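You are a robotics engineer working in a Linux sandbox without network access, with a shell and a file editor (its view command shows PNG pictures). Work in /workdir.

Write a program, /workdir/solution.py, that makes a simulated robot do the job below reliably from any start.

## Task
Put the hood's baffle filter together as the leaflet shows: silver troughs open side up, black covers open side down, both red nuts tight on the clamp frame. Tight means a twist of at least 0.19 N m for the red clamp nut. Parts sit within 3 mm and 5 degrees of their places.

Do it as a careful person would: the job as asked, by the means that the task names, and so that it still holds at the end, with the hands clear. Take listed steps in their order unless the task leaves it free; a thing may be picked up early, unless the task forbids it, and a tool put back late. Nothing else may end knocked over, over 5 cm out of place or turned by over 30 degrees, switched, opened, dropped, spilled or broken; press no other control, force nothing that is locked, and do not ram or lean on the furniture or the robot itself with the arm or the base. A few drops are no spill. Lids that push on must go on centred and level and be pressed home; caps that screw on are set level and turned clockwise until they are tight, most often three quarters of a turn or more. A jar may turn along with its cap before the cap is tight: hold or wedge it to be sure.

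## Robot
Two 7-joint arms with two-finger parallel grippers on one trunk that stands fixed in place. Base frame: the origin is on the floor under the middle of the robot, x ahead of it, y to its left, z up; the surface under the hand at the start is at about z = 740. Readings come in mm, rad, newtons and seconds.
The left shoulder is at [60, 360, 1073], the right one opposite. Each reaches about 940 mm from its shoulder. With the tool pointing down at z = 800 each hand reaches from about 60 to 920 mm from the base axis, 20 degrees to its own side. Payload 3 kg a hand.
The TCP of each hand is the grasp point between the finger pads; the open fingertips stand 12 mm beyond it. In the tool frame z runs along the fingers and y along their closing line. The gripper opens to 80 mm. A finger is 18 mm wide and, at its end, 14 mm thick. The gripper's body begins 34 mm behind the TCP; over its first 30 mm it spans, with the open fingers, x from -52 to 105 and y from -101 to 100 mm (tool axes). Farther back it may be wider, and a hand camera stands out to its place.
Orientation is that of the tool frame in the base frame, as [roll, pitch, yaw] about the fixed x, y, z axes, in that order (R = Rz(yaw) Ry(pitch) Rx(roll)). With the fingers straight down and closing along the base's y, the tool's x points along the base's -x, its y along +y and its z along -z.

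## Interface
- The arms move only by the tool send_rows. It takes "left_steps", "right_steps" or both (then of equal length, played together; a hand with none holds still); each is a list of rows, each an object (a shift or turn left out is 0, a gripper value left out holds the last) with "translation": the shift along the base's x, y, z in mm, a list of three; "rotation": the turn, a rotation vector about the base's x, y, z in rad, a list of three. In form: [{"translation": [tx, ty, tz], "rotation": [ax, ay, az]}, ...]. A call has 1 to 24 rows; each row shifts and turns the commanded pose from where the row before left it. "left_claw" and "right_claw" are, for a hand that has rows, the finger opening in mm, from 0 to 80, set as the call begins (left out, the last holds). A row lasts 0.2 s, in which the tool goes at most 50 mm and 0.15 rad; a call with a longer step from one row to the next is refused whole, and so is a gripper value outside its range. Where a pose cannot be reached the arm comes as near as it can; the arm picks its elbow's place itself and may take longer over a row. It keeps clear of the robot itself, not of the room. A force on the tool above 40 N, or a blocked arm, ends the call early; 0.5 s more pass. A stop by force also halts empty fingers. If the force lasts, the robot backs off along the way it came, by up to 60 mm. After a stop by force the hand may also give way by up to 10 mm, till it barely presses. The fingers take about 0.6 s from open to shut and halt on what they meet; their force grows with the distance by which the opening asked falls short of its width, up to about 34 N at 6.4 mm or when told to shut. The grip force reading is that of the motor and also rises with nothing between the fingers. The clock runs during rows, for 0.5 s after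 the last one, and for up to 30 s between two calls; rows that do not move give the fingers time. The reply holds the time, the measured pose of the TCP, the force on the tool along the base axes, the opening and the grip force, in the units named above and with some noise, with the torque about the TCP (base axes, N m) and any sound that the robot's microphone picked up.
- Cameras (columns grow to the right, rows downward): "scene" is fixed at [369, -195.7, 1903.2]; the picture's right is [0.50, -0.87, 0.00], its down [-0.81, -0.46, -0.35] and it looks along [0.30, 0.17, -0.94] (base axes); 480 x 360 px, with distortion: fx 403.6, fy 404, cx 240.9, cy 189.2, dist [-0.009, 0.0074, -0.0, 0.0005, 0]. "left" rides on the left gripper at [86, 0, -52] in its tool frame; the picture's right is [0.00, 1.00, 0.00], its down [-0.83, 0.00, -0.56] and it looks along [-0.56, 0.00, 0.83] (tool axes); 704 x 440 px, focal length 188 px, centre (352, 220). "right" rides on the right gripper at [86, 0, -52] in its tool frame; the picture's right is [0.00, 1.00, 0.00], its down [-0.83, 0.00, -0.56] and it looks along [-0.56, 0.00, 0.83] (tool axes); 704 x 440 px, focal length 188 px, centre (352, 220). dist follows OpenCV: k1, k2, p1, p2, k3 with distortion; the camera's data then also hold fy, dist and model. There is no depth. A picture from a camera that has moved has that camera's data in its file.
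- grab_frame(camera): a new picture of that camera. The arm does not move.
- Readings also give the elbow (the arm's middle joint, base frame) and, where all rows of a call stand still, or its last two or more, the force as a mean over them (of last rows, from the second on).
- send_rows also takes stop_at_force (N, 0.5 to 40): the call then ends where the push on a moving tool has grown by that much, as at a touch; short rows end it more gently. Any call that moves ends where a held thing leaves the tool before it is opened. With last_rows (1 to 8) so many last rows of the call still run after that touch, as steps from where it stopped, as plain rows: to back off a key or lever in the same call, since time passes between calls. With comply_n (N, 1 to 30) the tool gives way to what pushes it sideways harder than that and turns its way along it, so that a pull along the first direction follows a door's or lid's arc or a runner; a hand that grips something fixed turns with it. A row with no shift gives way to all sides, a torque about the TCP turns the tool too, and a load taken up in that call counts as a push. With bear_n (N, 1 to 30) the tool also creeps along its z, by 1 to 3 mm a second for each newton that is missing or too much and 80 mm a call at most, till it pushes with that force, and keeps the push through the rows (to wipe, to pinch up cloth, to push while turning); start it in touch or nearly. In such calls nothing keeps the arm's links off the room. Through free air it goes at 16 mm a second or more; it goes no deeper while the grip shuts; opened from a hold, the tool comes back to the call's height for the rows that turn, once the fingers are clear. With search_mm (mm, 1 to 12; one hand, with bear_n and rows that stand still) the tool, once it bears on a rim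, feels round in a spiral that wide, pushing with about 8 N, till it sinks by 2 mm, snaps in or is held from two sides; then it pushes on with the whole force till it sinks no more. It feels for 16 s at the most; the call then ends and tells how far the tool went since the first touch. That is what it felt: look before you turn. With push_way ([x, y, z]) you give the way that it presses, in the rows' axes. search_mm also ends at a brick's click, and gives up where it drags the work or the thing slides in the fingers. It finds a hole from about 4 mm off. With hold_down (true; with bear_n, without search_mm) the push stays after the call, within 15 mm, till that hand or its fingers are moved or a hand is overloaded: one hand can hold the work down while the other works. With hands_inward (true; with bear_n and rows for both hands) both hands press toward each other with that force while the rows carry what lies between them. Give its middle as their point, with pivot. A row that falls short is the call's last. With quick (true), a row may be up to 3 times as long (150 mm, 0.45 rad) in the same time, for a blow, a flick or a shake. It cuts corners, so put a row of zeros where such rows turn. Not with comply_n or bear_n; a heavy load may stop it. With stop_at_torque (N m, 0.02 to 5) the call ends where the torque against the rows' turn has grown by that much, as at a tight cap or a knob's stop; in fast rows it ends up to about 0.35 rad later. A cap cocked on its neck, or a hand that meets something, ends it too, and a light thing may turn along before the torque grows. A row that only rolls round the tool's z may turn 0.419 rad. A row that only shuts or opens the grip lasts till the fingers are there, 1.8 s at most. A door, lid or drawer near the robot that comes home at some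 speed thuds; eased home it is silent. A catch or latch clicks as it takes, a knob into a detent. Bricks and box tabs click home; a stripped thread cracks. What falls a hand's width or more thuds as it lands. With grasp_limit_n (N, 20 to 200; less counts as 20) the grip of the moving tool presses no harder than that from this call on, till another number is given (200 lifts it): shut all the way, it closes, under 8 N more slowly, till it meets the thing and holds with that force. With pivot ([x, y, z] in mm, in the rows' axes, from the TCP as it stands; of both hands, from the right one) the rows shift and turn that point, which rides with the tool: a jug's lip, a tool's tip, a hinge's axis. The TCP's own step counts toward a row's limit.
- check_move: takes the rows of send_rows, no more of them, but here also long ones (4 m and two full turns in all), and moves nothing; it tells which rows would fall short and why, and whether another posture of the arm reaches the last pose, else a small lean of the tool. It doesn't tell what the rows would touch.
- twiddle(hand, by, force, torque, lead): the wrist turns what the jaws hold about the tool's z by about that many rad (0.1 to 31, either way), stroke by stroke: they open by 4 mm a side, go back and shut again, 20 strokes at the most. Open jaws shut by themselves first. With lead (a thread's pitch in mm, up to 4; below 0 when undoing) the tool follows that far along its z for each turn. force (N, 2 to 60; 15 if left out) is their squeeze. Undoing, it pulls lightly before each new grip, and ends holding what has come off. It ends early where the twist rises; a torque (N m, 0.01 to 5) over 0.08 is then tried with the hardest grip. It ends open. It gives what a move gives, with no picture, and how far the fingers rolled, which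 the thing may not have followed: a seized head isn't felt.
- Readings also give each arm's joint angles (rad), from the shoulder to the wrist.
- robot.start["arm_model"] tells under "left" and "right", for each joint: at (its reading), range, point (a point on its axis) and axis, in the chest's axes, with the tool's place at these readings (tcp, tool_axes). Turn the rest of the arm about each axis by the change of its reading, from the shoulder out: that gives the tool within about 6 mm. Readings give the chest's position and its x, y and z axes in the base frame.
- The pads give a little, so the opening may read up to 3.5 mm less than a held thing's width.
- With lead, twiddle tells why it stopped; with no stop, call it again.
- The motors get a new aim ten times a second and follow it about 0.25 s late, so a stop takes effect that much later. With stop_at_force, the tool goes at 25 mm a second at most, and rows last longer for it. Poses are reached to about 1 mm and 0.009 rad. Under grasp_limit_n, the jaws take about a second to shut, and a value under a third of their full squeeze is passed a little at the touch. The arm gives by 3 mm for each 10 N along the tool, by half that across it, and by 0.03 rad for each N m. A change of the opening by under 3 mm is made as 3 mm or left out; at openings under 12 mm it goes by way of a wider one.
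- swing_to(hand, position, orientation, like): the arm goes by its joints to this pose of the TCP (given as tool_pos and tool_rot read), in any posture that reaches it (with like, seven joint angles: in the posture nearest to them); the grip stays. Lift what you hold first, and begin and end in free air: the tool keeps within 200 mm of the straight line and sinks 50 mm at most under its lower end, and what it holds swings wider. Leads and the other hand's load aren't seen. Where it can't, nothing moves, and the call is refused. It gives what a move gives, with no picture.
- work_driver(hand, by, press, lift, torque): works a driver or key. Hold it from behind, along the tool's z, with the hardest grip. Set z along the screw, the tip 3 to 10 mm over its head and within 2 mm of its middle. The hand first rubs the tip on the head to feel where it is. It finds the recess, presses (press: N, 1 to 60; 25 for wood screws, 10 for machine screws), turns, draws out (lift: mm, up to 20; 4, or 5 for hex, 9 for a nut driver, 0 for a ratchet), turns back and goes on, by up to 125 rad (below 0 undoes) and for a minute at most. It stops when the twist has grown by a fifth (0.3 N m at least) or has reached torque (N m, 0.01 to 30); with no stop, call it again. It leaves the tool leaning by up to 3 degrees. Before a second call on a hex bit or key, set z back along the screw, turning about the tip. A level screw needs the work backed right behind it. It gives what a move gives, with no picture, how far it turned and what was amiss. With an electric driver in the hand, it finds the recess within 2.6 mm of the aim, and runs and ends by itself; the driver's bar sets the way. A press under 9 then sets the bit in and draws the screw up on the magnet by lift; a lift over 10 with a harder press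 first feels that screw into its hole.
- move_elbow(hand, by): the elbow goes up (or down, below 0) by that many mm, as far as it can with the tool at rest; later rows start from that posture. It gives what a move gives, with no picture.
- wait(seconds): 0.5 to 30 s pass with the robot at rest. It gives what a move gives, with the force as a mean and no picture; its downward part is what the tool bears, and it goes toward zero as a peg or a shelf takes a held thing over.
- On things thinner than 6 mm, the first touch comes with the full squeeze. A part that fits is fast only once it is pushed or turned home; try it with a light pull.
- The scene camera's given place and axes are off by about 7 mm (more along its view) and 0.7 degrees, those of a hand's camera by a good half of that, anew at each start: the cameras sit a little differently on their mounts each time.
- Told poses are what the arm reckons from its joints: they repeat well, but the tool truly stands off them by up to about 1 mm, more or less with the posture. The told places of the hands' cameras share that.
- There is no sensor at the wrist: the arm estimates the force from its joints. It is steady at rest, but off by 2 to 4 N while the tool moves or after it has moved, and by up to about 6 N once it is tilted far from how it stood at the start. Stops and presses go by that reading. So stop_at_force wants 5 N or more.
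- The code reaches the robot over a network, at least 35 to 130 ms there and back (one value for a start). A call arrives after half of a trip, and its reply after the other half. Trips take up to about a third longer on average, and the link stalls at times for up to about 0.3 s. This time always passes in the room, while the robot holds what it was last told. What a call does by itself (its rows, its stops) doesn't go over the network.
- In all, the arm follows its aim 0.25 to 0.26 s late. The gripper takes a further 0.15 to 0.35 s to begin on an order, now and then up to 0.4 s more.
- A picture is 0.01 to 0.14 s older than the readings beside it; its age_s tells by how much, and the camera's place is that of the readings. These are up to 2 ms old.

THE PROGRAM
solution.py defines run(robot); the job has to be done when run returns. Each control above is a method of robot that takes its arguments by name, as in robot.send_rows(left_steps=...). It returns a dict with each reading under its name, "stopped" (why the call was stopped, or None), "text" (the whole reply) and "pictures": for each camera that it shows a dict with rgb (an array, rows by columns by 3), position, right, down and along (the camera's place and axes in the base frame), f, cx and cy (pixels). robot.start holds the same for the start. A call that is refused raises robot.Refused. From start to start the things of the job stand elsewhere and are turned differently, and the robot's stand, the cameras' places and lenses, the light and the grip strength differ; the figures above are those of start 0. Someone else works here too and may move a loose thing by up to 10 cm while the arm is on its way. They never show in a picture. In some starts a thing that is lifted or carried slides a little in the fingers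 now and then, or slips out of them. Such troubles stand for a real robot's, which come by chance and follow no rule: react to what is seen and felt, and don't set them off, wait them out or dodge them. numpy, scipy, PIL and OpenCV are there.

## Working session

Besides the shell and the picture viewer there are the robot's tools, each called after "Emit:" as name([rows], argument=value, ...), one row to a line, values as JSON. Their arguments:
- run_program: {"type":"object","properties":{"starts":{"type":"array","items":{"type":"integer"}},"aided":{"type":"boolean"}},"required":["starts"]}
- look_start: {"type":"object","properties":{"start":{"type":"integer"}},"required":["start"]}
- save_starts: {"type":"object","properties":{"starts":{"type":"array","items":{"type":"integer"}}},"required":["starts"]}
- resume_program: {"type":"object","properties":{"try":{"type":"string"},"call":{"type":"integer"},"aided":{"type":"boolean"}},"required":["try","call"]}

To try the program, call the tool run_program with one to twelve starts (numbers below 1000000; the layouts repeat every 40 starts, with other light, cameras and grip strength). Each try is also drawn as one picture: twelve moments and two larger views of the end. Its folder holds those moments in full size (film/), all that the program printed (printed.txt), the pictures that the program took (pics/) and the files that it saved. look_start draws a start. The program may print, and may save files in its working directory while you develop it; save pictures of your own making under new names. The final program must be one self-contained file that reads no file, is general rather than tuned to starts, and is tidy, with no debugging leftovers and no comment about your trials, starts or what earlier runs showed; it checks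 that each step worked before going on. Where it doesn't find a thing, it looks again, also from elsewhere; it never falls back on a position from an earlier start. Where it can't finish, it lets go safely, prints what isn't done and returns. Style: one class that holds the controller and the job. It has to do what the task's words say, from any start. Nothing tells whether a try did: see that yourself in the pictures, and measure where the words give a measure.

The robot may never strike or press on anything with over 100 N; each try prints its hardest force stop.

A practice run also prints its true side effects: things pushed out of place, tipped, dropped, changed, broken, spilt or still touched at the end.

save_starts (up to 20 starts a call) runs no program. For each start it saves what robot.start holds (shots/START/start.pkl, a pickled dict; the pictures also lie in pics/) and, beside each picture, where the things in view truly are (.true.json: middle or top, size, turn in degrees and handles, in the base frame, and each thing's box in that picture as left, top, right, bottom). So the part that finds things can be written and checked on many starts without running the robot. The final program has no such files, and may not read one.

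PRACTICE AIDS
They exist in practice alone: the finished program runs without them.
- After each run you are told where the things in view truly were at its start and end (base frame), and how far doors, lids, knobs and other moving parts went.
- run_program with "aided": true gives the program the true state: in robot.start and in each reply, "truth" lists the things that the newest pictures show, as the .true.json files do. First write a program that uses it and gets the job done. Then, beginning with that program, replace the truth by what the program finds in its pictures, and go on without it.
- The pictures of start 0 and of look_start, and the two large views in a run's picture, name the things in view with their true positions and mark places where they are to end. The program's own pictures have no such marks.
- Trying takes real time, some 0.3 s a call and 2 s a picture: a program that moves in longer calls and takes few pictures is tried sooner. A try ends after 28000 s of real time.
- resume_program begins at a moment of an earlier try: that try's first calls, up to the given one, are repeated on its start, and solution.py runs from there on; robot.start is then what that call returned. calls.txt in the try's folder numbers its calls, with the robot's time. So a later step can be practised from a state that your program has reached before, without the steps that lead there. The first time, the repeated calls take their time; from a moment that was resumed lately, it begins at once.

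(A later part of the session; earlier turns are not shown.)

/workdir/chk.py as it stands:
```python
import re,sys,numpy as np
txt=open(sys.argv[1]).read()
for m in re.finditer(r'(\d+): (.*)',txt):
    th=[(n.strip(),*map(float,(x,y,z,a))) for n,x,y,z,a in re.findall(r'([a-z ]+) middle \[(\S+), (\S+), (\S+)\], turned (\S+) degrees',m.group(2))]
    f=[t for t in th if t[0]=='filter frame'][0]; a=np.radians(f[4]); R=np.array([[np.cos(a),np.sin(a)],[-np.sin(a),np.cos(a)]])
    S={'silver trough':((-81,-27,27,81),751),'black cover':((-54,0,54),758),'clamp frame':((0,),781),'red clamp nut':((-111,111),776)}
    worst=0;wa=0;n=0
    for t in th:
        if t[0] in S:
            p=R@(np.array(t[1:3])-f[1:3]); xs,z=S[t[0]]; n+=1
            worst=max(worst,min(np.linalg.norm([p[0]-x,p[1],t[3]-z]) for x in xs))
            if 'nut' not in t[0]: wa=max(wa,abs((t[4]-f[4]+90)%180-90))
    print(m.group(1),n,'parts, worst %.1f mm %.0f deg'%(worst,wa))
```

Emit:
run_program(starts=[212,213,214,215,216,217,218,219,220,221,222,223])

```text
start 212: the program ran to its end; ended at 980 s after 703 calls; force stops 0; side effects: none; picture: runs/046_start212/film.png
truly, at the start (base frame, mm): filter frame middle [710.0, -1.0, 760.0], turned -86.0 degrees; silver trough middle [522.0, 338.0, 747.0], turned -163.0 degrees; silver trough middle [388.0, 55.0, 747.0], turned 101.0 degrees; silver trough middle [722.0, 221.0, 747.0], turned 1.0 degrees; silver trough middle [908.0, 287.0, 747.0], turned -105.0 degrees; black cover middle [687.0, 352.0, 747.0], turned -85.0 degrees; black cover middle [667.0, 490.0, 747.0], turned 29.0 degrees; black cover middle [572.0, -239.0, 747.0], turned 1.0 degrees; clamp frame middle [740.0, -295.0, 756.0], turned -82.0 degrees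; red clamp nut middle [557.0, -104.0, 747.0], turned -133.0 degrees; red clamp nut middle [484.0, -275.0, 747.0], turned -156.0 degrees
truly, at the end (base frame, mm): filter frame middle [711.0, -2.0, 760.0], turned -87.0 degrees; silver trough middle [709.0, 25.0, 751.0], turned -87.0 degrees; silver trough middle [715.0, -82.0, 751.0], turned 93.0 degrees; silver trough middle [712.0, -29.0, 751.0], turned 93.0 degrees; silver trough middle [706.0, 79.0, 751.0], turned -87.0 degrees; black cover middle [714.0, -56.0, 758.0], turned -87.0 degrees; black cover middle [711.0, -2.0, 758.0], turned -87.0 degrees; black cover middle [708.0, 52.0, 758.0], turned 93.0 degrees; clamp frame middle [711.0, -2.0, 781.0], turned 93.0 degrees; red clamp nut middle [716.0, -112.0, 776.0], turned -171.0 degrees; red clamp nut middle [705.0, 109.0, 776.0], turned -161.0 degrees
The filter is together and both nuts are tight.

start 213: the program ran to its end; ended at 1297 s after 865 calls; force stops 0; side effects: none; picture: runs/046_start213/film.png
truly, at the start (base frame, mm): filter frame middle [673.0, 56.0, 760.0], turned 10.0 degrees; silver trough middle [499.0, 265.0, 747.0], turned -137.0 degrees; silver trough middle [697.0, 311.0, 747.0], turned 5.0 degrees; silver trough middle [772.0, 274.0, 747.0], turned 5.0 degrees; silver trough middle [863.0, 282.0, 747.0], turned -7.0 degrees; black cover middle [878.0, 419.0, 747.0], turned -93.0 degrees; black cover middle [811.0, 504.0, 747.0], turned 74.0 degrees; black cover middle [549.0, -242.0, 747.0], turned -114.0 degrees; clamp frame middle [771.0, -231.0, 756.0], turned -88.0 degrees; red clamp nut middle [491.0, -404.0, 747.0], turned 91.0 degrees; red clamp nut middle [574.0, -352.0, 747.0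], turned -131.0 degrees
truly, at the end (base frame, mm): filter frame middle [666.0, 65.0, 760.0], turned 11.0 degrees; silver trough middle [746.0, 80.0, 751.0], turned -169.0 degrees; silver trough middle [640.0, 60.0, 751.0], turned 11.0 degrees; silver trough middle [692.0, 71.0, 751.0], turned 11.0 degrees; silver trough middle [587.0, 50.0, 751.0], turned -169.0 degrees; black cover middle [613.0, 55.0, 758.0], turned -169.0 degrees; black cover middle [666.0, 66.0, 758.0], turned 10.0 degrees; black cover middle [719.0, 76.0, 758.0], turned -169.0 degrees; clamp frame middle [666.0, 66.0, 781.0], turned -169.0 degrees; red clamp nut middle [557.0, 45.0, 776.0], turned 88.0 degrees; red clamp nut middle [775.0, 86.0, 776.0], turned -144.0 degrees
The filter is together and both nuts are tight.

start 214: the program ran to its end; ended at 1072 s after 791 calls; force stops 0; side effects: none; picture: runs/046_start214/film.png
truly, at the start (base frame, mm): filter frame middle [654.0, -11.0, 760.0], turned 163.0 degrees; silver trough middle [507.0, 239.0, 747.0], turned -121.0 degrees; silver trough middle [699.0, 235.0, 747.0], turned -11.0 degrees; silver trough middle [772.0, 221.0, 747.0], turned 1.0 degrees; silver trough middle [857.0, 209.0, 747.0], turned -4.0 degrees; black cover middle [627.0, 381.0, 747.0], turned -103.0 degrees; black cover middle [744.0, 466.0, 747.0], turned -88.0 degrees; black cover middle [509.0, -237.0, 747.0], turned 109.0 degrees; clamp frame middle [793.0, -298.0, 756.0], turned -90.0 degrees; red clamp nut middle [835.0, -521.0, 747.0], turned -73.0 degrees; red clamp nut middle [746.0, -485.0, 747.0], turned 83.0 degrees
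truly, at the end (base frame, mm): filter frame middle [654.0, -12.0, 760.0], turned 163.0 degrees; silver trough middle [732.0, -35.0, 751.0], turned 163.0 degrees; silver trough middle [628.0, -3.0, 751.0], turned 163.0 degrees; silver trough middle [680.0, -19.0, 751.0], turned -17.0 degrees; silver trough middle [577.0, 12.0, 751.0], turned 163.0 degrees; black cover middle [706.0, -27.0, 758.0], turned 163.0 degrees; black cover middle [654.0, -11.0, 758.0], turned 163.0 degrees; black cover middle [603.0, 5.0, 758.0], turned 163.0 degrees; clamp frame middle [655.0, -12.0, 781.0], turned 163.0 degrees; red clamp nut middle [548.0, 21.0, 776.0], turned -90.0 degrees; red clamp nut middle [760.0, -44.0, 776.0], turned 73.0 degrees
The filter is together and both nuts are tight.

start 215: the program ran to its end; ended at 1001 s after 717 calls; force stops 0; side effects: none; picture: runs/046_start215/film.png
truly, at the start (base frame, mm): filter frame middle [760.0, 170.0, 760.0], turned 3.0 degrees; silver trough middle [504.0, 215.0, 747.0], turned 37.0 degrees; silver trough middle [693.0, 402.0, 747.0], turned 7.0 degrees; silver trough middle [779.0, 383.0, 747.0], turned 2.0 degrees; silver trough middle [846.0, 371.0, 747.0], turned -1.0 degrees; black cover middle [837.0, 506.0, 747.0], turned -89.0 degrees; black cover middle [763.0, 642.0, 747.0], turned -56.0 degrees; black cover middle [516.0, -259.0, 747.0], turned -127.0 degrees; clamp frame middle [755.0, -137.0, 756.0], turned -96.0 degrees; red clamp nut middle [776.0, 28.0, 747.0], turned 104.0 degrees; red clamp nut middle [819.0, -402.0, 747.0], turned -26.0 degrees
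truly, at the end (base frame, mm): filter frame middle [684.0, 155.0, 760.0], turned 1.0 degrees; silver trough middle [766.0, 157.0, 751.0], turned 2.0 degrees; silver trough middle [657.0, 154.0, 751.0], turned -178.0 degrees; silver trough middle [711.0, 156.0, 751.0], turned 2.0 degrees; silver trough middle [603.0, 152.0, 751.0], turned 1.0 degrees; black cover middle [630.0, 153.0, 758.0], turned -178.0 degrees; black cover middle [684.0, 154.0, 758.0], turned -178.0 degrees; black cover middle [738.0, 156.0, 758.0], turned -178.0 degrees; clamp frame middle [684.0, 156.0, 781.0], turned 2.0 degrees; red clamp nut middle [795.0, 158.0, 776.0], turned 111.0 degrees; red clamp nut middle [573.0, 152.0, 776.0], turned -22.0 degrees
The filter is together and both nuts are tight.

start 216: the program ran to its end; ended at 1053 s after 777 calls; force stops 0; side effects: none; picture: runs/046_start216/film.png
truly, at the start (base frame, mm): filter frame middle [696.0, 130.0, 760.0], turned -94.0 degrees; silver trough middle [523.0, 352.0, 747.0], turned -123.0 degrees; silver trough middle [701.0, 366.0, 747.0], turned -6.0 degrees; silver trough middle [773.0, 364.0, 747.0], turned 0.0 degrees; silver trough middle [854.0, 257.0, 747.0], turned -3.0 degrees; black cover middle [557.0, 451.0, 747.0], turned 89.0 degrees; black cover middle [748.0, 652.0, 747.0], turned -66.0 degrees; black cover middle [608.0, -161.0, 747.0], turned 13.0 degrees; clamp frame middle [795.0, -169.0, 756.0], turned -95.0 degrees; red clamp nut middle [480.0, -211.0, 747.0], turned -131.0 degrees; red clamp nut middle [539.0, -312.0, 747.0], turned -32.0 degrees
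truly, at the end (base frame, mm): filter frame middle [696.0, 129.0, 760.0], turned -94.0 degrees; silver trough middle [701.0, 210.0, 751.0], turned -94.0 degrees; silver trough middle [698.0, 156.0, 751.0], turned -94.0 degrees; silver trough middle [694.0, 102.0, 751.0], turned -94.0 degrees; silver trough middle [691.0, 48.0, 751.0], turned -94.0 degrees; black cover middle [692.0, 75.0, 758.0], turned -94.0 degrees; black cover middle [696.0, 129.0, 758.0], turned -94.0 degrees; black cover middle [700.0, 183.0, 758.0], turned 86.0 degrees; clamp frame middle [696.0, 130.0, 781.0], turned -94.0 degrees; red clamp nut middle [704.0, 240.0, 776.0], turned -130.0 degrees; red clamp nut middle [688.0, 19.0, 776.0], turned -44.0 degrees
The filter is together and both nuts are tight.

start 217: the program ran to its end; ended at 905 s after 680 calls; force stops 0; side effects: none; picture: runs/046_start217/film.png
truly, at the start (base frame, mm): filter frame middle [698.0, 0.0, 760.0], turned -86.0 degrees; silver trough middle [583.0, 226.0, 747.0], turned -2.0 degrees; silver trough middle [688.0, 226.0, 747.0], turned 13.0 degrees; silver trough middle [502.0, 86.0, 747.0], turned -10.0 degrees; silver trough middle [793.0, 271.0, 747.0], turned -159.0 degrees; black cover middle [597.0, 354.0, 747.0], turned -91.0 degrees; black cover middle [691.0, 448.0, 747.0], turned 107.0 degrees; black cover middle [452.0, -355.0, 747.0], turned 6.0 degrees; clamp frame middle [731.0, -315.0, 756.0], turned -94.0 degrees; red clamp nut middle [599.0, -514.0, 747.0], turned 6.0 degrees; red clamp nut middle [570.0, -294.0, 747.0], turned -20.0 degrees; baffle filter leaflet middle [958.0, -20.0, 873.0], turned -91.0 degrees
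truly, at the end (base frame, mm): filter frame middle [698.0, -1.0, 760.0], turned -87.0 degrees; silver trough middle [700.0, -28.0, 751.0], turned -86.0 degrees; silver trough middle [696.0, 25.0, 751.0], turned 94.0 degrees; silver trough middle [703.0, -82.0, 751.0], turned -87.0 degrees; silver trough middle [693.0, 79.0, 751.0], turned -87.0 degrees; black cover middle [701.0, -55.0, 758.0], turned -87.0 degrees; black cover middle [694.0, 53.0, 758.0], turned 93.0 degrees; black cover middle [698.0, -1.0, 758.0], turned 94.0 degrees; clamp frame middle [698.0, -2.0, 781.0], turned -87.0 degrees; red clamp nut middle [691.0, 110.0, 776.0], turned -11.0 degrees; red clamp nut middle [704.0, -112.0, 776.0], turned -28.0 degrees
The filter is together and both nuts are tight.

start 218: the program ran to its end; ended at 870 s after 650 calls; force stops 0; side effects: none; picture: runs/046_start218/film.png
truly, at the start (base frame, mm): filter frame middle [643.0, 140.0, 760.0], turned 21.0 degrees; silver trough middle [550.0, 370.0, 747.0], turned -150.0 degrees; silver trough middle [698.0, 371.0, 747.0], turned -1.0 degrees; silver trough middle [772.0, 371.0, 747.0], turned 1.0 degrees; silver trough middle [859.0, 302.0, 747.0], turned 162.0 degrees; black cover middle [758.0, 493.0, 747.0], turned -91.0 degrees; black cover middle [783.0, 585.0, 747.0], turned 87.0 degrees; black cover middle [525.0, -82.0, 747.0], turned -64.0 degrees; clamp frame middle [784.0, -144.0, 756.0], turned -90.0 degrees; red clamp nut middle [821.0, -304.0, 747.0], turned -31.0 degrees; red clamp nut middle [634.0, -256.0, 747.0], turned -142.0 degrees
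truly, at the end (base frame, mm): filter frame middle [641.0, 140.0, 760.0], turned 21.0 degrees; silver trough middle [717.0, 169.0, 751.0], turned -159.0 degrees; silver trough middle [666.0, 150.0, 751.0], turned -159.0 degrees; silver trough middle [616.0, 130.0, 751.0], turned 21.0 degrees; silver trough middle [565.0, 112.0, 751.0], turned 21.0 degrees; black cover middle [691.0, 159.0, 758.0], turned -159.0 degrees; black cover middle [641.0, 140.0, 758.0], turned 21.0 degrees; black cover middle [590.0, 121.0, 758.0], turned -159.0 degrees; clamp frame middle [640.0, 140.0, 781.0], turned -159.0 degrees; red clamp nut middle [537.0, 100.0, 776.0], turned -27.0 degrees; red clamp nut middle [745.0, 180.0, 776.0], turned -165.0 degrees
The filter is together and both nuts are tight.

start 219: the program ran to its end; ended at 890 s after 638 calls; force stops 0; side effects: none; picture: runs/046_start219/film.png
truly, at the start (base frame, mm): filter frame middle [655.0, 39.0, 760.0], turned -85.0 degrees; silver trough middle [548.0, 329.0, 747.0], turned -92.0 degrees; silver trough middle [443.0, 78.0, 747.0], turned -1.0 degrees; silver trough middle [708.0, 273.0, 747.0], turned 16.0 degrees; silver trough middle [817.0, 149.0, 747.0], turned 180.0 degrees; black cover middle [761.0, 410.0, 747.0], turned 96.0 degrees; black cover middle [561.0, 452.0, 747.0], turned -142.0 degrees; black cover middle [716.0, -469.0, 747.0], turned 74.0 degrees; clamp frame middle [622.0, -272.0, 756.0], turned -93.0 degrees; red clamp nut middle [491.0, -35.0, 747.0], turned 159.0 degrees; red clamp nut middle [344.0, -205.0, 747.0], turned -128.0 degrees
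truly, at the end (base frame, mm): filter frame middle [654.0, 37.0, 760.0], turned -85.0 degrees; silver trough middle [657.0, 10.0, 751.0], turned -85.0 degrees; silver trough middle [661.0, -44.0, 751.0], turned -85.0 degrees; silver trough middle [652.0, 63.0, 751.0], turned 95.0 degrees; silver trough middle [647.0, 117.0, 751.0], turned -86.0 degrees; black cover middle [659.0, -17.0, 758.0], turned 95.0 degrees; black cover middle [650.0, 90.0, 758.0], turned -85.0 degrees; black cover middle [655.0, 36.0, 758.0], turned 95.0 degrees; clamp frame middle [654.0, 36.0, 781.0], turned -85.0 degrees; red clamp nut middle [663.0, -74.0, 776.0], turned 99.0 degrees; red clamp nut middle [645.0, 147.0, 776.0], turned -165.0 degrees
The filter is together and both nuts are tight.

start 220: the program ran to its end; ended at 934 s after 735 calls; force stops 0; side effects: none; picture: runs/046_start220/film.png
truly, at the start (base frame, mm): filter frame middle [682.0, 24.0, 760.0], turned -86.0 degrees; silver trough middle [564.0, 370.0, 747.0], turned -86.0 degrees; silver trough middle [545.0, 239.0, 747.0], turned -124.0 degrees; silver trough middle [759.0, 257.0, 747.0], turned 12.0 degrees; silver trough middle [864.0, 264.0, 747.0], turned 3.0 degrees; black cover middle [797.0, 400.0, 747.0], turned -85.0 degrees; black cover middle [738.0, 530.0, 747.0], turned 40.0 degrees; black cover middle [480.0, -411.0, 747.0], turned -68.0 degrees; clamp frame middle [784.0, -244.0, 756.0], turned -90.0 degrees; red clamp nut middle [399.0, -266.0, 747.0], turned 103.0 degrees; red clamp nut middle [864.0, -412.0, 747.0], turned -107.0 degrees
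truly, at the end (base frame, mm): filter frame middle [682.0, 22.0, 760.0], turned -87.0 degrees; silver trough middle [684.0, -5.0, 751.0], turned -86.0 degrees; silver trough middle [687.0, -59.0, 751.0], turned -87.0 degrees; silver trough middle [680.0, 49.0, 751.0], turned 93.0 degrees; silver trough middle [677.0, 103.0, 751.0], turned 93.0 degrees; black cover middle [686.0, -32.0, 758.0], turned -87.0 degrees; black cover middle [682.0, 22.0, 758.0], turned 94.0 degrees; black cover middle [679.0, 75.0, 758.0], turned -87.0 degrees; clamp frame middle [683.0, 22.0, 781.0], turned -87.0 degrees; red clamp nut middle [688.0, -89.0, 776.0], turned 61.0 degrees; red clamp nut middle [676.0, 132.0, 776.0], turned -125.0 degrees
The filter is together and both nuts are tight.

start 221: the program ran to its end; ended at 1036 s after 749 calls; force stops 0; side effects: none; picture: runs/046_start221/film.png
truly, at the start (base frame, mm): filter frame middle [758.0, 73.0, 760.0], turned -98.0 degrees; silver trough middle [456.0, 288.0, 747.0], turned -104.0 degrees; silver trough middle [679.0, 335.0, 747.0], turned 8.0 degrees; silver trough middle [782.0, 308.0, 747.0], turned 7.0 degrees; silver trough middle [927.0, 427.0, 747.0], turned -169.0 degrees; black cover middle [724.0, 470.0, 747.0], turned -100.0 degrees; black cover middle [663.0, 587.0, 747.0], turned -103.0 degrees; black cover middle [493.0, 77.0, 747.0], turned -149.0 degrees; clamp frame middle [753.0, -210.0, 756.0], turned -94.0 degrees; red clamp nut middle [477.0, -383.0, 747.0], turned -11.0 degrees; red clamp nut middle [605.0, -98.0, 747.0], turned 104.0 degrees
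truly, at the end (base frame, mm): filter frame middle [758.0, 72.0, 760.0], turned -98.0 degrees; silver trough middle [769.0, 152.0, 751.0], turned -98.0 degrees; silver trough middle [762.0, 99.0, 751.0], turned 82.0 degrees; silver trough middle [755.0, 46.0, 751.0], turned 82.0 degrees; silver trough middle [747.0, -8.0, 751.0], turned -98.0 degrees; black cover middle [750.0, 19.0, 758.0], turned -98.0 degrees; black cover middle [759.0, 73.0, 758.0], turned -98.0 degrees; black cover middle [766.0, 125.0, 758.0], turned -98.0 degrees; clamp frame middle [758.0, 73.0, 781.0], turned -98.0 degrees; red clamp nut middle [743.0, -38.0, 776.0], turned -35.0 degrees; red clamp nut middle [773.0, 182.0, 776.0], turned 105.0 degrees
The filter is together and both nuts are tight.

start 222: the program ran to its end; ended at 996 s after 724 calls; force stops 0; side effects: none; picture: runs/046_start222/film.png
truly, at the start (base frame, mm): filter frame middle [580.0, 138.0, 760.0], turned 21.0 degrees; silver trough middle [487.0, 353.0, 747.0], turned -79.0 degrees; silver trough middle [695.0, 379.0, 747.0], turned 0.0 degrees; silver trough middle [786.0, 378.0, 747.0], turned -2.0 degrees; silver trough middle [887.0, 328.0, 747.0], turned -18.0 degrees; black cover middle [687.0, 500.0, 747.0], turned -91.0 degrees; black cover middle [748.0, 651.0, 747.0], turned -92.0 degrees; black cover middle [626.0, -119.0, 747.0], turned 1.0 degrees; clamp frame middle [775.0, -183.0, 756.0], turned -91.0 degrees; red clamp nut middle [560.0, -39.0, 747.0], turned -3.0 degrees; red clamp nut middle [489.0, -307.0, 747.0], turned 120.0 degrees
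truly, at the end (base frame, mm): filter frame middle [575.0, 137.0, 760.0], turned 21.0 degrees; silver trough middle [652.0, 166.0, 751.0], turned -159.0 degrees; silver trough middle [601.0, 146.0, 751.0], turned 21.0 degrees; silver trough middle [550.0, 127.0, 751.0], turned -159.0 degrees; silver trough middle [500.0, 107.0, 751.0], turned -159.0 degrees; black cover middle [525.0, 117.0, 758.0], turned -159.0 degrees; black cover middle [576.0, 136.0, 758.0], turned -159.0 degrees; black cover middle [626.0, 156.0, 758.0], turned 21.0 degrees; clamp frame middle [575.0, 137.0, 781.0], turned -159.0 degrees; red clamp nut middle [679.0, 177.0, 776.0], turned -22.0 degrees; red clamp nut middle [472.0, 97.0, 776.0], turned 132.0 degrees
The filter is together and both nuts are tight.

start 223: the program ran to its end; ended at 1135 s after 858 calls; force stops 0; side effects: none; picture: runs/046_start223/film.png
truly, at the start (base frame, mm): filter frame middle [735.0, -58.0, 760.0], turned -168.0 degrees; silver trough middle [530.0, 93.0, 747.0], turned -175.0 degrees; silver trough middle [659.0, 168.0, 747.0], turned 24.0 degrees; silver trough middle [770.0, 176.0, 747.0], turned 9.0 degrees; silver trough middle [901.0, 295.0, 747.0], turned 13.0 degrees; black cover middle [718.0, 302.0, 747.0], turned -91.0 degrees; black cover middle [706.0, 412.0, 747.0], turned -122.0 degrees; black cover middle [608.0, -311.0, 747.0], turned -176.0 degrees; clamp frame middle [784.0, -344.0, 756.0], turned -90.0 degrees; red clamp nut middle [606.0, -517.0, 747.0], turned 10.0 degrees; red clamp nut middle [502.0, -280.0, 747.0], turned 168.0 degrees; baffle filter leaflet middle [1006.0, -82.0, 873.0], turned -90.0 degrees
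truly, at the end (base frame, mm): filter frame middle [660.0, -91.0, 760.0], turned -167.0 degrees; silver trough middle [740.0, -73.0, 751.0], turned -167.0 degrees; silver trough middle [687.0, -85.0, 751.0], turned 13.0 degrees; silver trough middle [634.0, -97.0, 751.0], turned 13.0 degrees; silver trough middle [581.0, -109.0, 751.0], turned 13.0 degrees; black cover middle [608.0, -103.0, 758.0], turned -167.0 degrees; black cover middle [660.0, -91.0, 758.0], turned -167.0 degrees; black cover middle [713.0, -79.0, 758.0], turned 13.0 degrees; clamp frame middle [661.0, -92.0, 781.0], turned 12.0 degrees; red clamp nut middle [552.0, -115.0, 776.0], turned 47.0 degrees; red clamp nut middle [769.0, -67.0, 776.0], turned 140.0 degrees
The filter is together and both nuts are tight.
```

```bash
cd /workdir; cat > e046.txt <<'P'
212: filter frame middle [711.0, -2.0, 760.0], turned -87.0 degrees; silver trough middle [709.0, 25.0, 751.0], turned -87.0 degrees; silver trough middle [715.0, -82.0, 751.0], turned 93.0 degrees; silver trough middle [712.0, -29.0, 751.0], turned 93.0 degrees; silver trough middle [706.0, 79.0, 751.0], turned -87.0 degrees; black cover middle [714.0, -56.0, 758.0], turned -87.0 degrees; black cover middle [711.0, -2.0, 758.0], turned -87.0 degrees; black cover middle [708.0, 52.0, 758.0], turned 93.0 degrees; clamp frame middle [711.0, -2.0, 781.0], turned 93.0 degrees; red clamp nut middle [716.0, -112.0, 776.0], turned -171.0 degrees; red clamp nut middle [705.0, 109.0, 776.0], turned -161.0 degrees
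213: filter frame middle [666.0, 65.0, 760.0], turned 11.0 degrees; silver trough middle [746.0, 80.0, 751.0], turned -169.0 degrees; silver trough middle [640.0, 60.0, 751.0], turned 11.0 degrees; silver trough middle [692.0, 71.0, 751.0], turned 11.0 degrees; silver trough middle [587.0, 50.0, 751.0], turned -169.0 degrees; black cover middle [613.0, 55.0, 758.0], turned -169.0 degrees; black cover middle [666.0, 66.0, 758.0], turned 10.0 degrees; black cover middle [719.0, 76.0, 758.0], turned -169.0 degrees; clamp frame middle [666.0, 66.0, 781.0], turned -169.0 degrees; red clamp nut middle [557.0, 45.0, 776.0], turned 88.0 degrees; red clamp nut middle [775.0, 86.0, 776.0], turned -144.0 degrees
214: filter frame middle [654.0, -12.0, 760.0], turned 163.0 degrees; silver trough middle [732.0, -35.0, 751.0], turned 163.0 degrees; silver trough middle [628.0, -3.0, 751.0], turned 163.0 degrees; silver trough middle [680.0, -19.0, 751.0], turned -17.0 degrees; silver trough middle [577.0, 12.0, 751.0], turned 163.0 degrees; black cover middle [706.0, -27.0, 758.0], turned 163.0 degrees; black cover middle [654.0, -11.0, 758.0], turned 163.0 degrees; black cover middle [603.0, 5.0, 758.0], turned 163.0 degrees; clamp frame middle [655.0, -12.0, 781.0], turned 163.0 degrees; red clamp nut middle [548.0, 21.0, 776.0], turned -90.0 degrees; red clamp nut middle [760.0, -44.0, 776.0], turned 73.0 degrees
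215: filter frame middle [684.0, 155.0, 760.0], turned 1.0 degrees; silver trough middle [766.0, 157.0, 751.0], turned 2.0 degrees; silver trough middle [657.0, 154.0, 751.0], turned -178.0 degrees; silver trough middle [711.0, 156.0, 751.0], turned 2.0 degrees; silver trough middle [603.0, 152.0, 751.0], turned 1.0 degrees; black cover middle [630.0, 153.0, 758.0], turned -178.0 degrees; black cover middle [684.0, 154.0, 758.0], turned -178.0 degrees; black cover middle [738.0, 156.0, 758.0], turned -178.0 degrees; clamp frame middle [684.0, 156.0, 781.0], turned 2.0 degrees; red clamp nut middle [795.0, 158.0, 776.0], turned 111.0 degrees; red clamp nut middle [573.0, 152.0, 776.0], turned -22.0 degrees
216: filter frame middle [696.0, 129.0, 760.0], turned -94.0 degrees; silver trough middle [701.0, 210.0, 751.0], turned -94.0 degrees; silver trough middle [698.0, 156.0, 751.0], turned -94.0 degrees; silver trough middle [694.0, 102.0, 751.0], turned -94.0 degrees; silver trough middle [691.0, 48.0, 751.0], turned -94.0 degrees; black cover middle [692.0, 75.0, 758.0], turned -94.0 degrees; black cover middle [696.0, 129.0, 758.0], turned -94.0 degrees; black cover middle [700.0, 183.0, 758.0], turned 86.0 degrees; clamp frame middle [696.0, 130.0, 781.0], turned -94.0 degrees; red clamp nut middle [704.0, 240.0, 776.0], turned -130.0 degrees; red clamp nut middle [688.0, 19.0, 776.0], turned -44.0 degrees
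217: filter frame middle [698.0, -1.0, 760.0], turned -87.0 degrees; silver trough middle [700.0, -28.0, 751.0], turned -86.0 degrees; silver trough middle [696.0, 25.0, 751.0], turned 94.0 degrees; silver trough middle [703.0, -82.0, 751.0], turned -87.0 degrees; silver trough middle [693.0, 79.0, 751.0], turned -87.0 degrees; black cover middle [701.0, -55.0, 758.0], turned -87.0 degrees; black cover middle [694.0, 53.0, 758.0], turned 93.0 degrees; black cover middle [698.0, -1.0, 758.0], turned 94.0 degrees; clamp frame middle [698.0, -2.0, 781.0], turned -87.0 degrees; red clamp nut middle [691.0, 110.0, 776.0], turned -11.0 degrees; red clamp nut middle [704.0, -112.0, 776.0], turned -28.0 degrees
218: filter frame middle [641.0, 140.0, 760.0], turned 21.0 degrees; silver trough middle [717.0, 169.0, 751.0], turned -159.0 degrees; silver trough middle [666.0, 150.0, 751.0], turned -159.0 degrees; silver trough middle [616.0, 130.0, 751.0], turned 21.0 degrees; silver trough middle [565.0, 112.0, 751.0], turned 21.0 degrees; black cover middle [691.0, 159.0, 758.0], turned -159.0 degrees; black cover middle [641.0, 140.0, 758.0], turned 21.0 degrees; black cover middle [590.0, 121.0, 758.0], turned -159.0 degrees; clamp frame middle [640.0, 140.0, 781.0], turned -159.0 degrees; red clamp nut middle [537.0, 100.0, 776.0], turned -27.0 degrees; red clamp nut middle [745.0, 180.0, 776.0], turned -165.0 degrees
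219: filter frame middle [654.0, 37.0, 760.0], turned -85.0 degrees; silver trough middle [657.0, 10.0, 751.0], turned -85.0 degrees; silver trough middle [661.0, -44.0, 751.0], turned -85.0 degrees; silver trough middle [652.0, 63.0, 751.0], turned 95.0 degrees; silver trough middle [647.0, 117.0, 751.0], turned -86.0 degrees; black cover middle [659.0, -17.0, 758.0], turned 95.0 degrees; black cover middle [650.0, 90.0, 758.0], turned -85.0 degrees; black cover middle [655.0, 36.0, 758.0], turned 95.0 degrees; clamp frame middle [654.0, 36.0, 781.0], turned -85.0 degrees; red clamp nut middle [663.0, -74.0, 776.0], turned 99.0 degrees; red clamp nut middle [645.0, 147.0, 776.0], turned -165.0 degrees
220: filter frame middle [682.0, 22.0, 760.0], turned -87.0 degrees; silver trough middle [684.0, -5.0, 751.0], turned -86.0 degrees; silver trough middle [687.0, -59.0, 751.0], turned -87.0 degrees; silver trough middle [680.0, 49.0, 751.0], turned 93.0 degrees; silver trough middle [677.0, 103.0, 751.0], turned 93.0 degrees; black cover middle [686.0, -32.0, 758.0], turned -87.0 degrees; black cover middle [682.0, 22.0, 758.0], turned 94.0 degrees; black cover middle [679.0, 75.0, 758.0], turned -87.0 degrees; clamp frame middle [683.0, 22.0, 781.0], turned -87.0 degrees; red clamp nut middle [688.0, -89.0, 776.0], turned 61.0 degrees; red clamp nut middle [676.0, 132.0, 776.0], turned -125.0 degrees
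221: filter frame middle [758.0, 72.0, 760.0], turned -98.0 degrees; silver trough middle [769.0, 152.0, 751.0], turned -98.0 degrees; silver trough middle [762.0, 99.0, 751.0], turned 82.0 degrees; silver trough middle [755.0, 46.0, 751.0], turned 82.0 degrees; silver trough middle [747.0, -8.0, 751.0], turned -98.0 degrees; black cover middle [750.0, 19.0, 758.0], turned -98.0 degrees; black cover middle [759.0, 73.0, 758.0], turned -98.0 degrees; black cover middle [766.0, 125.0, 758.0], turned -98.0 degrees; clamp frame middle [758.0, 73.0, 781.0], turned -98.0 degrees; red clamp nut middle [743.0, -38.0, 776.0], turned -35.0 degrees; red clamp nut middle [773.0, 182.0, 776.0], turned 105.0 degrees
222: filter frame middle [575.0, 137.0, 760.0], turned 21.0 degrees; silver trough middle [652.0, 166.0, 751.0], turned -159.0 degrees; silver trough middle [601.0, 146.0, 751.0], turned 21.0 degrees; silver trough middle [550.0, 127.0, 751.0], turned -159.0 degrees; silver trough middle [500.0, 107.0, 751.0], turned -159.0 degrees; black cover middle [525.0, 117.0, 758.0], turned -159.0 degrees; black cover middle [576.0, 136.0, 758.0], turned -159.0 degrees; black cover middle [626.0, 156.0, 758.0], turned 21.0 degrees; clamp frame middle [575.0, 137.0, 781.0], turned -159.0 degrees; red clamp nut middle [679.0, 177.0, 776.0], turned -22.0 degrees; red clamp nut middle [472.0, 97.0, 776.0], turned 132.0 degrees
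223: filter frame middle [660.0, -91.0, 760.0], turned -167.0 degrees; silver trough middle [740.0, -73.0, 751.0], turned -167.0 degrees; silver trough middle [687.0, -85.0, 751.0], turned 13.0 degrees; silver trough middle [634.0, -97.0, 751.0], turned 13.0 degrees; silver trough middle [581.0, -109.0, 751.0], turned 13.0 degrees; black cover middle [608.0, -103.0, 758.0], turned -167.0 degrees; black cover middle [660.0, -91.0, 758.0], turned -167.0 degrees; black cover middle [713.0, -79.0, 758.0], turned 13.0 degrees; clamp frame middle [661.0, -92.0, 781.0], turned 12.0 degrees; red clamp nut middle [552.0, -115.0, 776.0], turned 47.0 degrees; red clamp nut middle [769.0, -67.0, 776.0], turned 140.0 degrees
P
python chk.py e046.txt; for d in runs/046*; do echo $d slips $(grep -c wait $d/calls.txt) $(grep wait $d/calls.txt | awk '{print $2}'); done
cat > ends.py <<'P'
import glob,cv2,numpy as np,sys
ims=[]
for d in sorted(glob.glob('runs/'+sys.argv[1])):
    im=cv2.resize(cv2.imread(sorted(glob.glob(d+'/film/*'))[-1]),(400,300)); cv2.putText(im,d[-3:],(3,18),0,.6,(0,255,255),2); ims.append(im)
while len(ims)%4: ims.append(ims[0]*0)
cv2.imwrite('v/ends.png',np.vstack([np.hstack(ims[i:i+4]) for i in range(0,len(ims),4)]))
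P
python ends.py '046*'
```

```text
212 10 parts, worst 1.2 mm 0 deg
213 10 parts, worst 1.2 mm 1 deg
214 10 parts, worst 1.4 mm 0 deg
215 10 parts, worst 1.6 mm 1 deg
216 10 parts, worst 1.0 mm 0 deg
217 10 parts, worst 1.2 mm 1 deg
218 10 parts, worst 1.1 mm 0 deg
219 10 parts, worst 1.4 mm 1 deg
220 10 parts, worst 1.2 mm 1 deg
221 10 parts, worst 1.4 mm 0 deg
222 10 parts, worst 1.4 mm 0 deg
223 10 parts, worst 1.4 mm 1 deg
runs/046_start212 slips 0
runs/046_start213 slips 2 182.9 724.7
runs/046_start214 slips 0
runs/046_start215 slips 0
runs/046_start216 slips 0
runs/046_start217 slips 0
runs/046_start218 slips 0
runs/046_start219 slips 0
runs/046_start220 slips 0
runs/046_start221 slips 0
runs/046_start222 slips 1 144.0
runs/046_start223 slips 0
```

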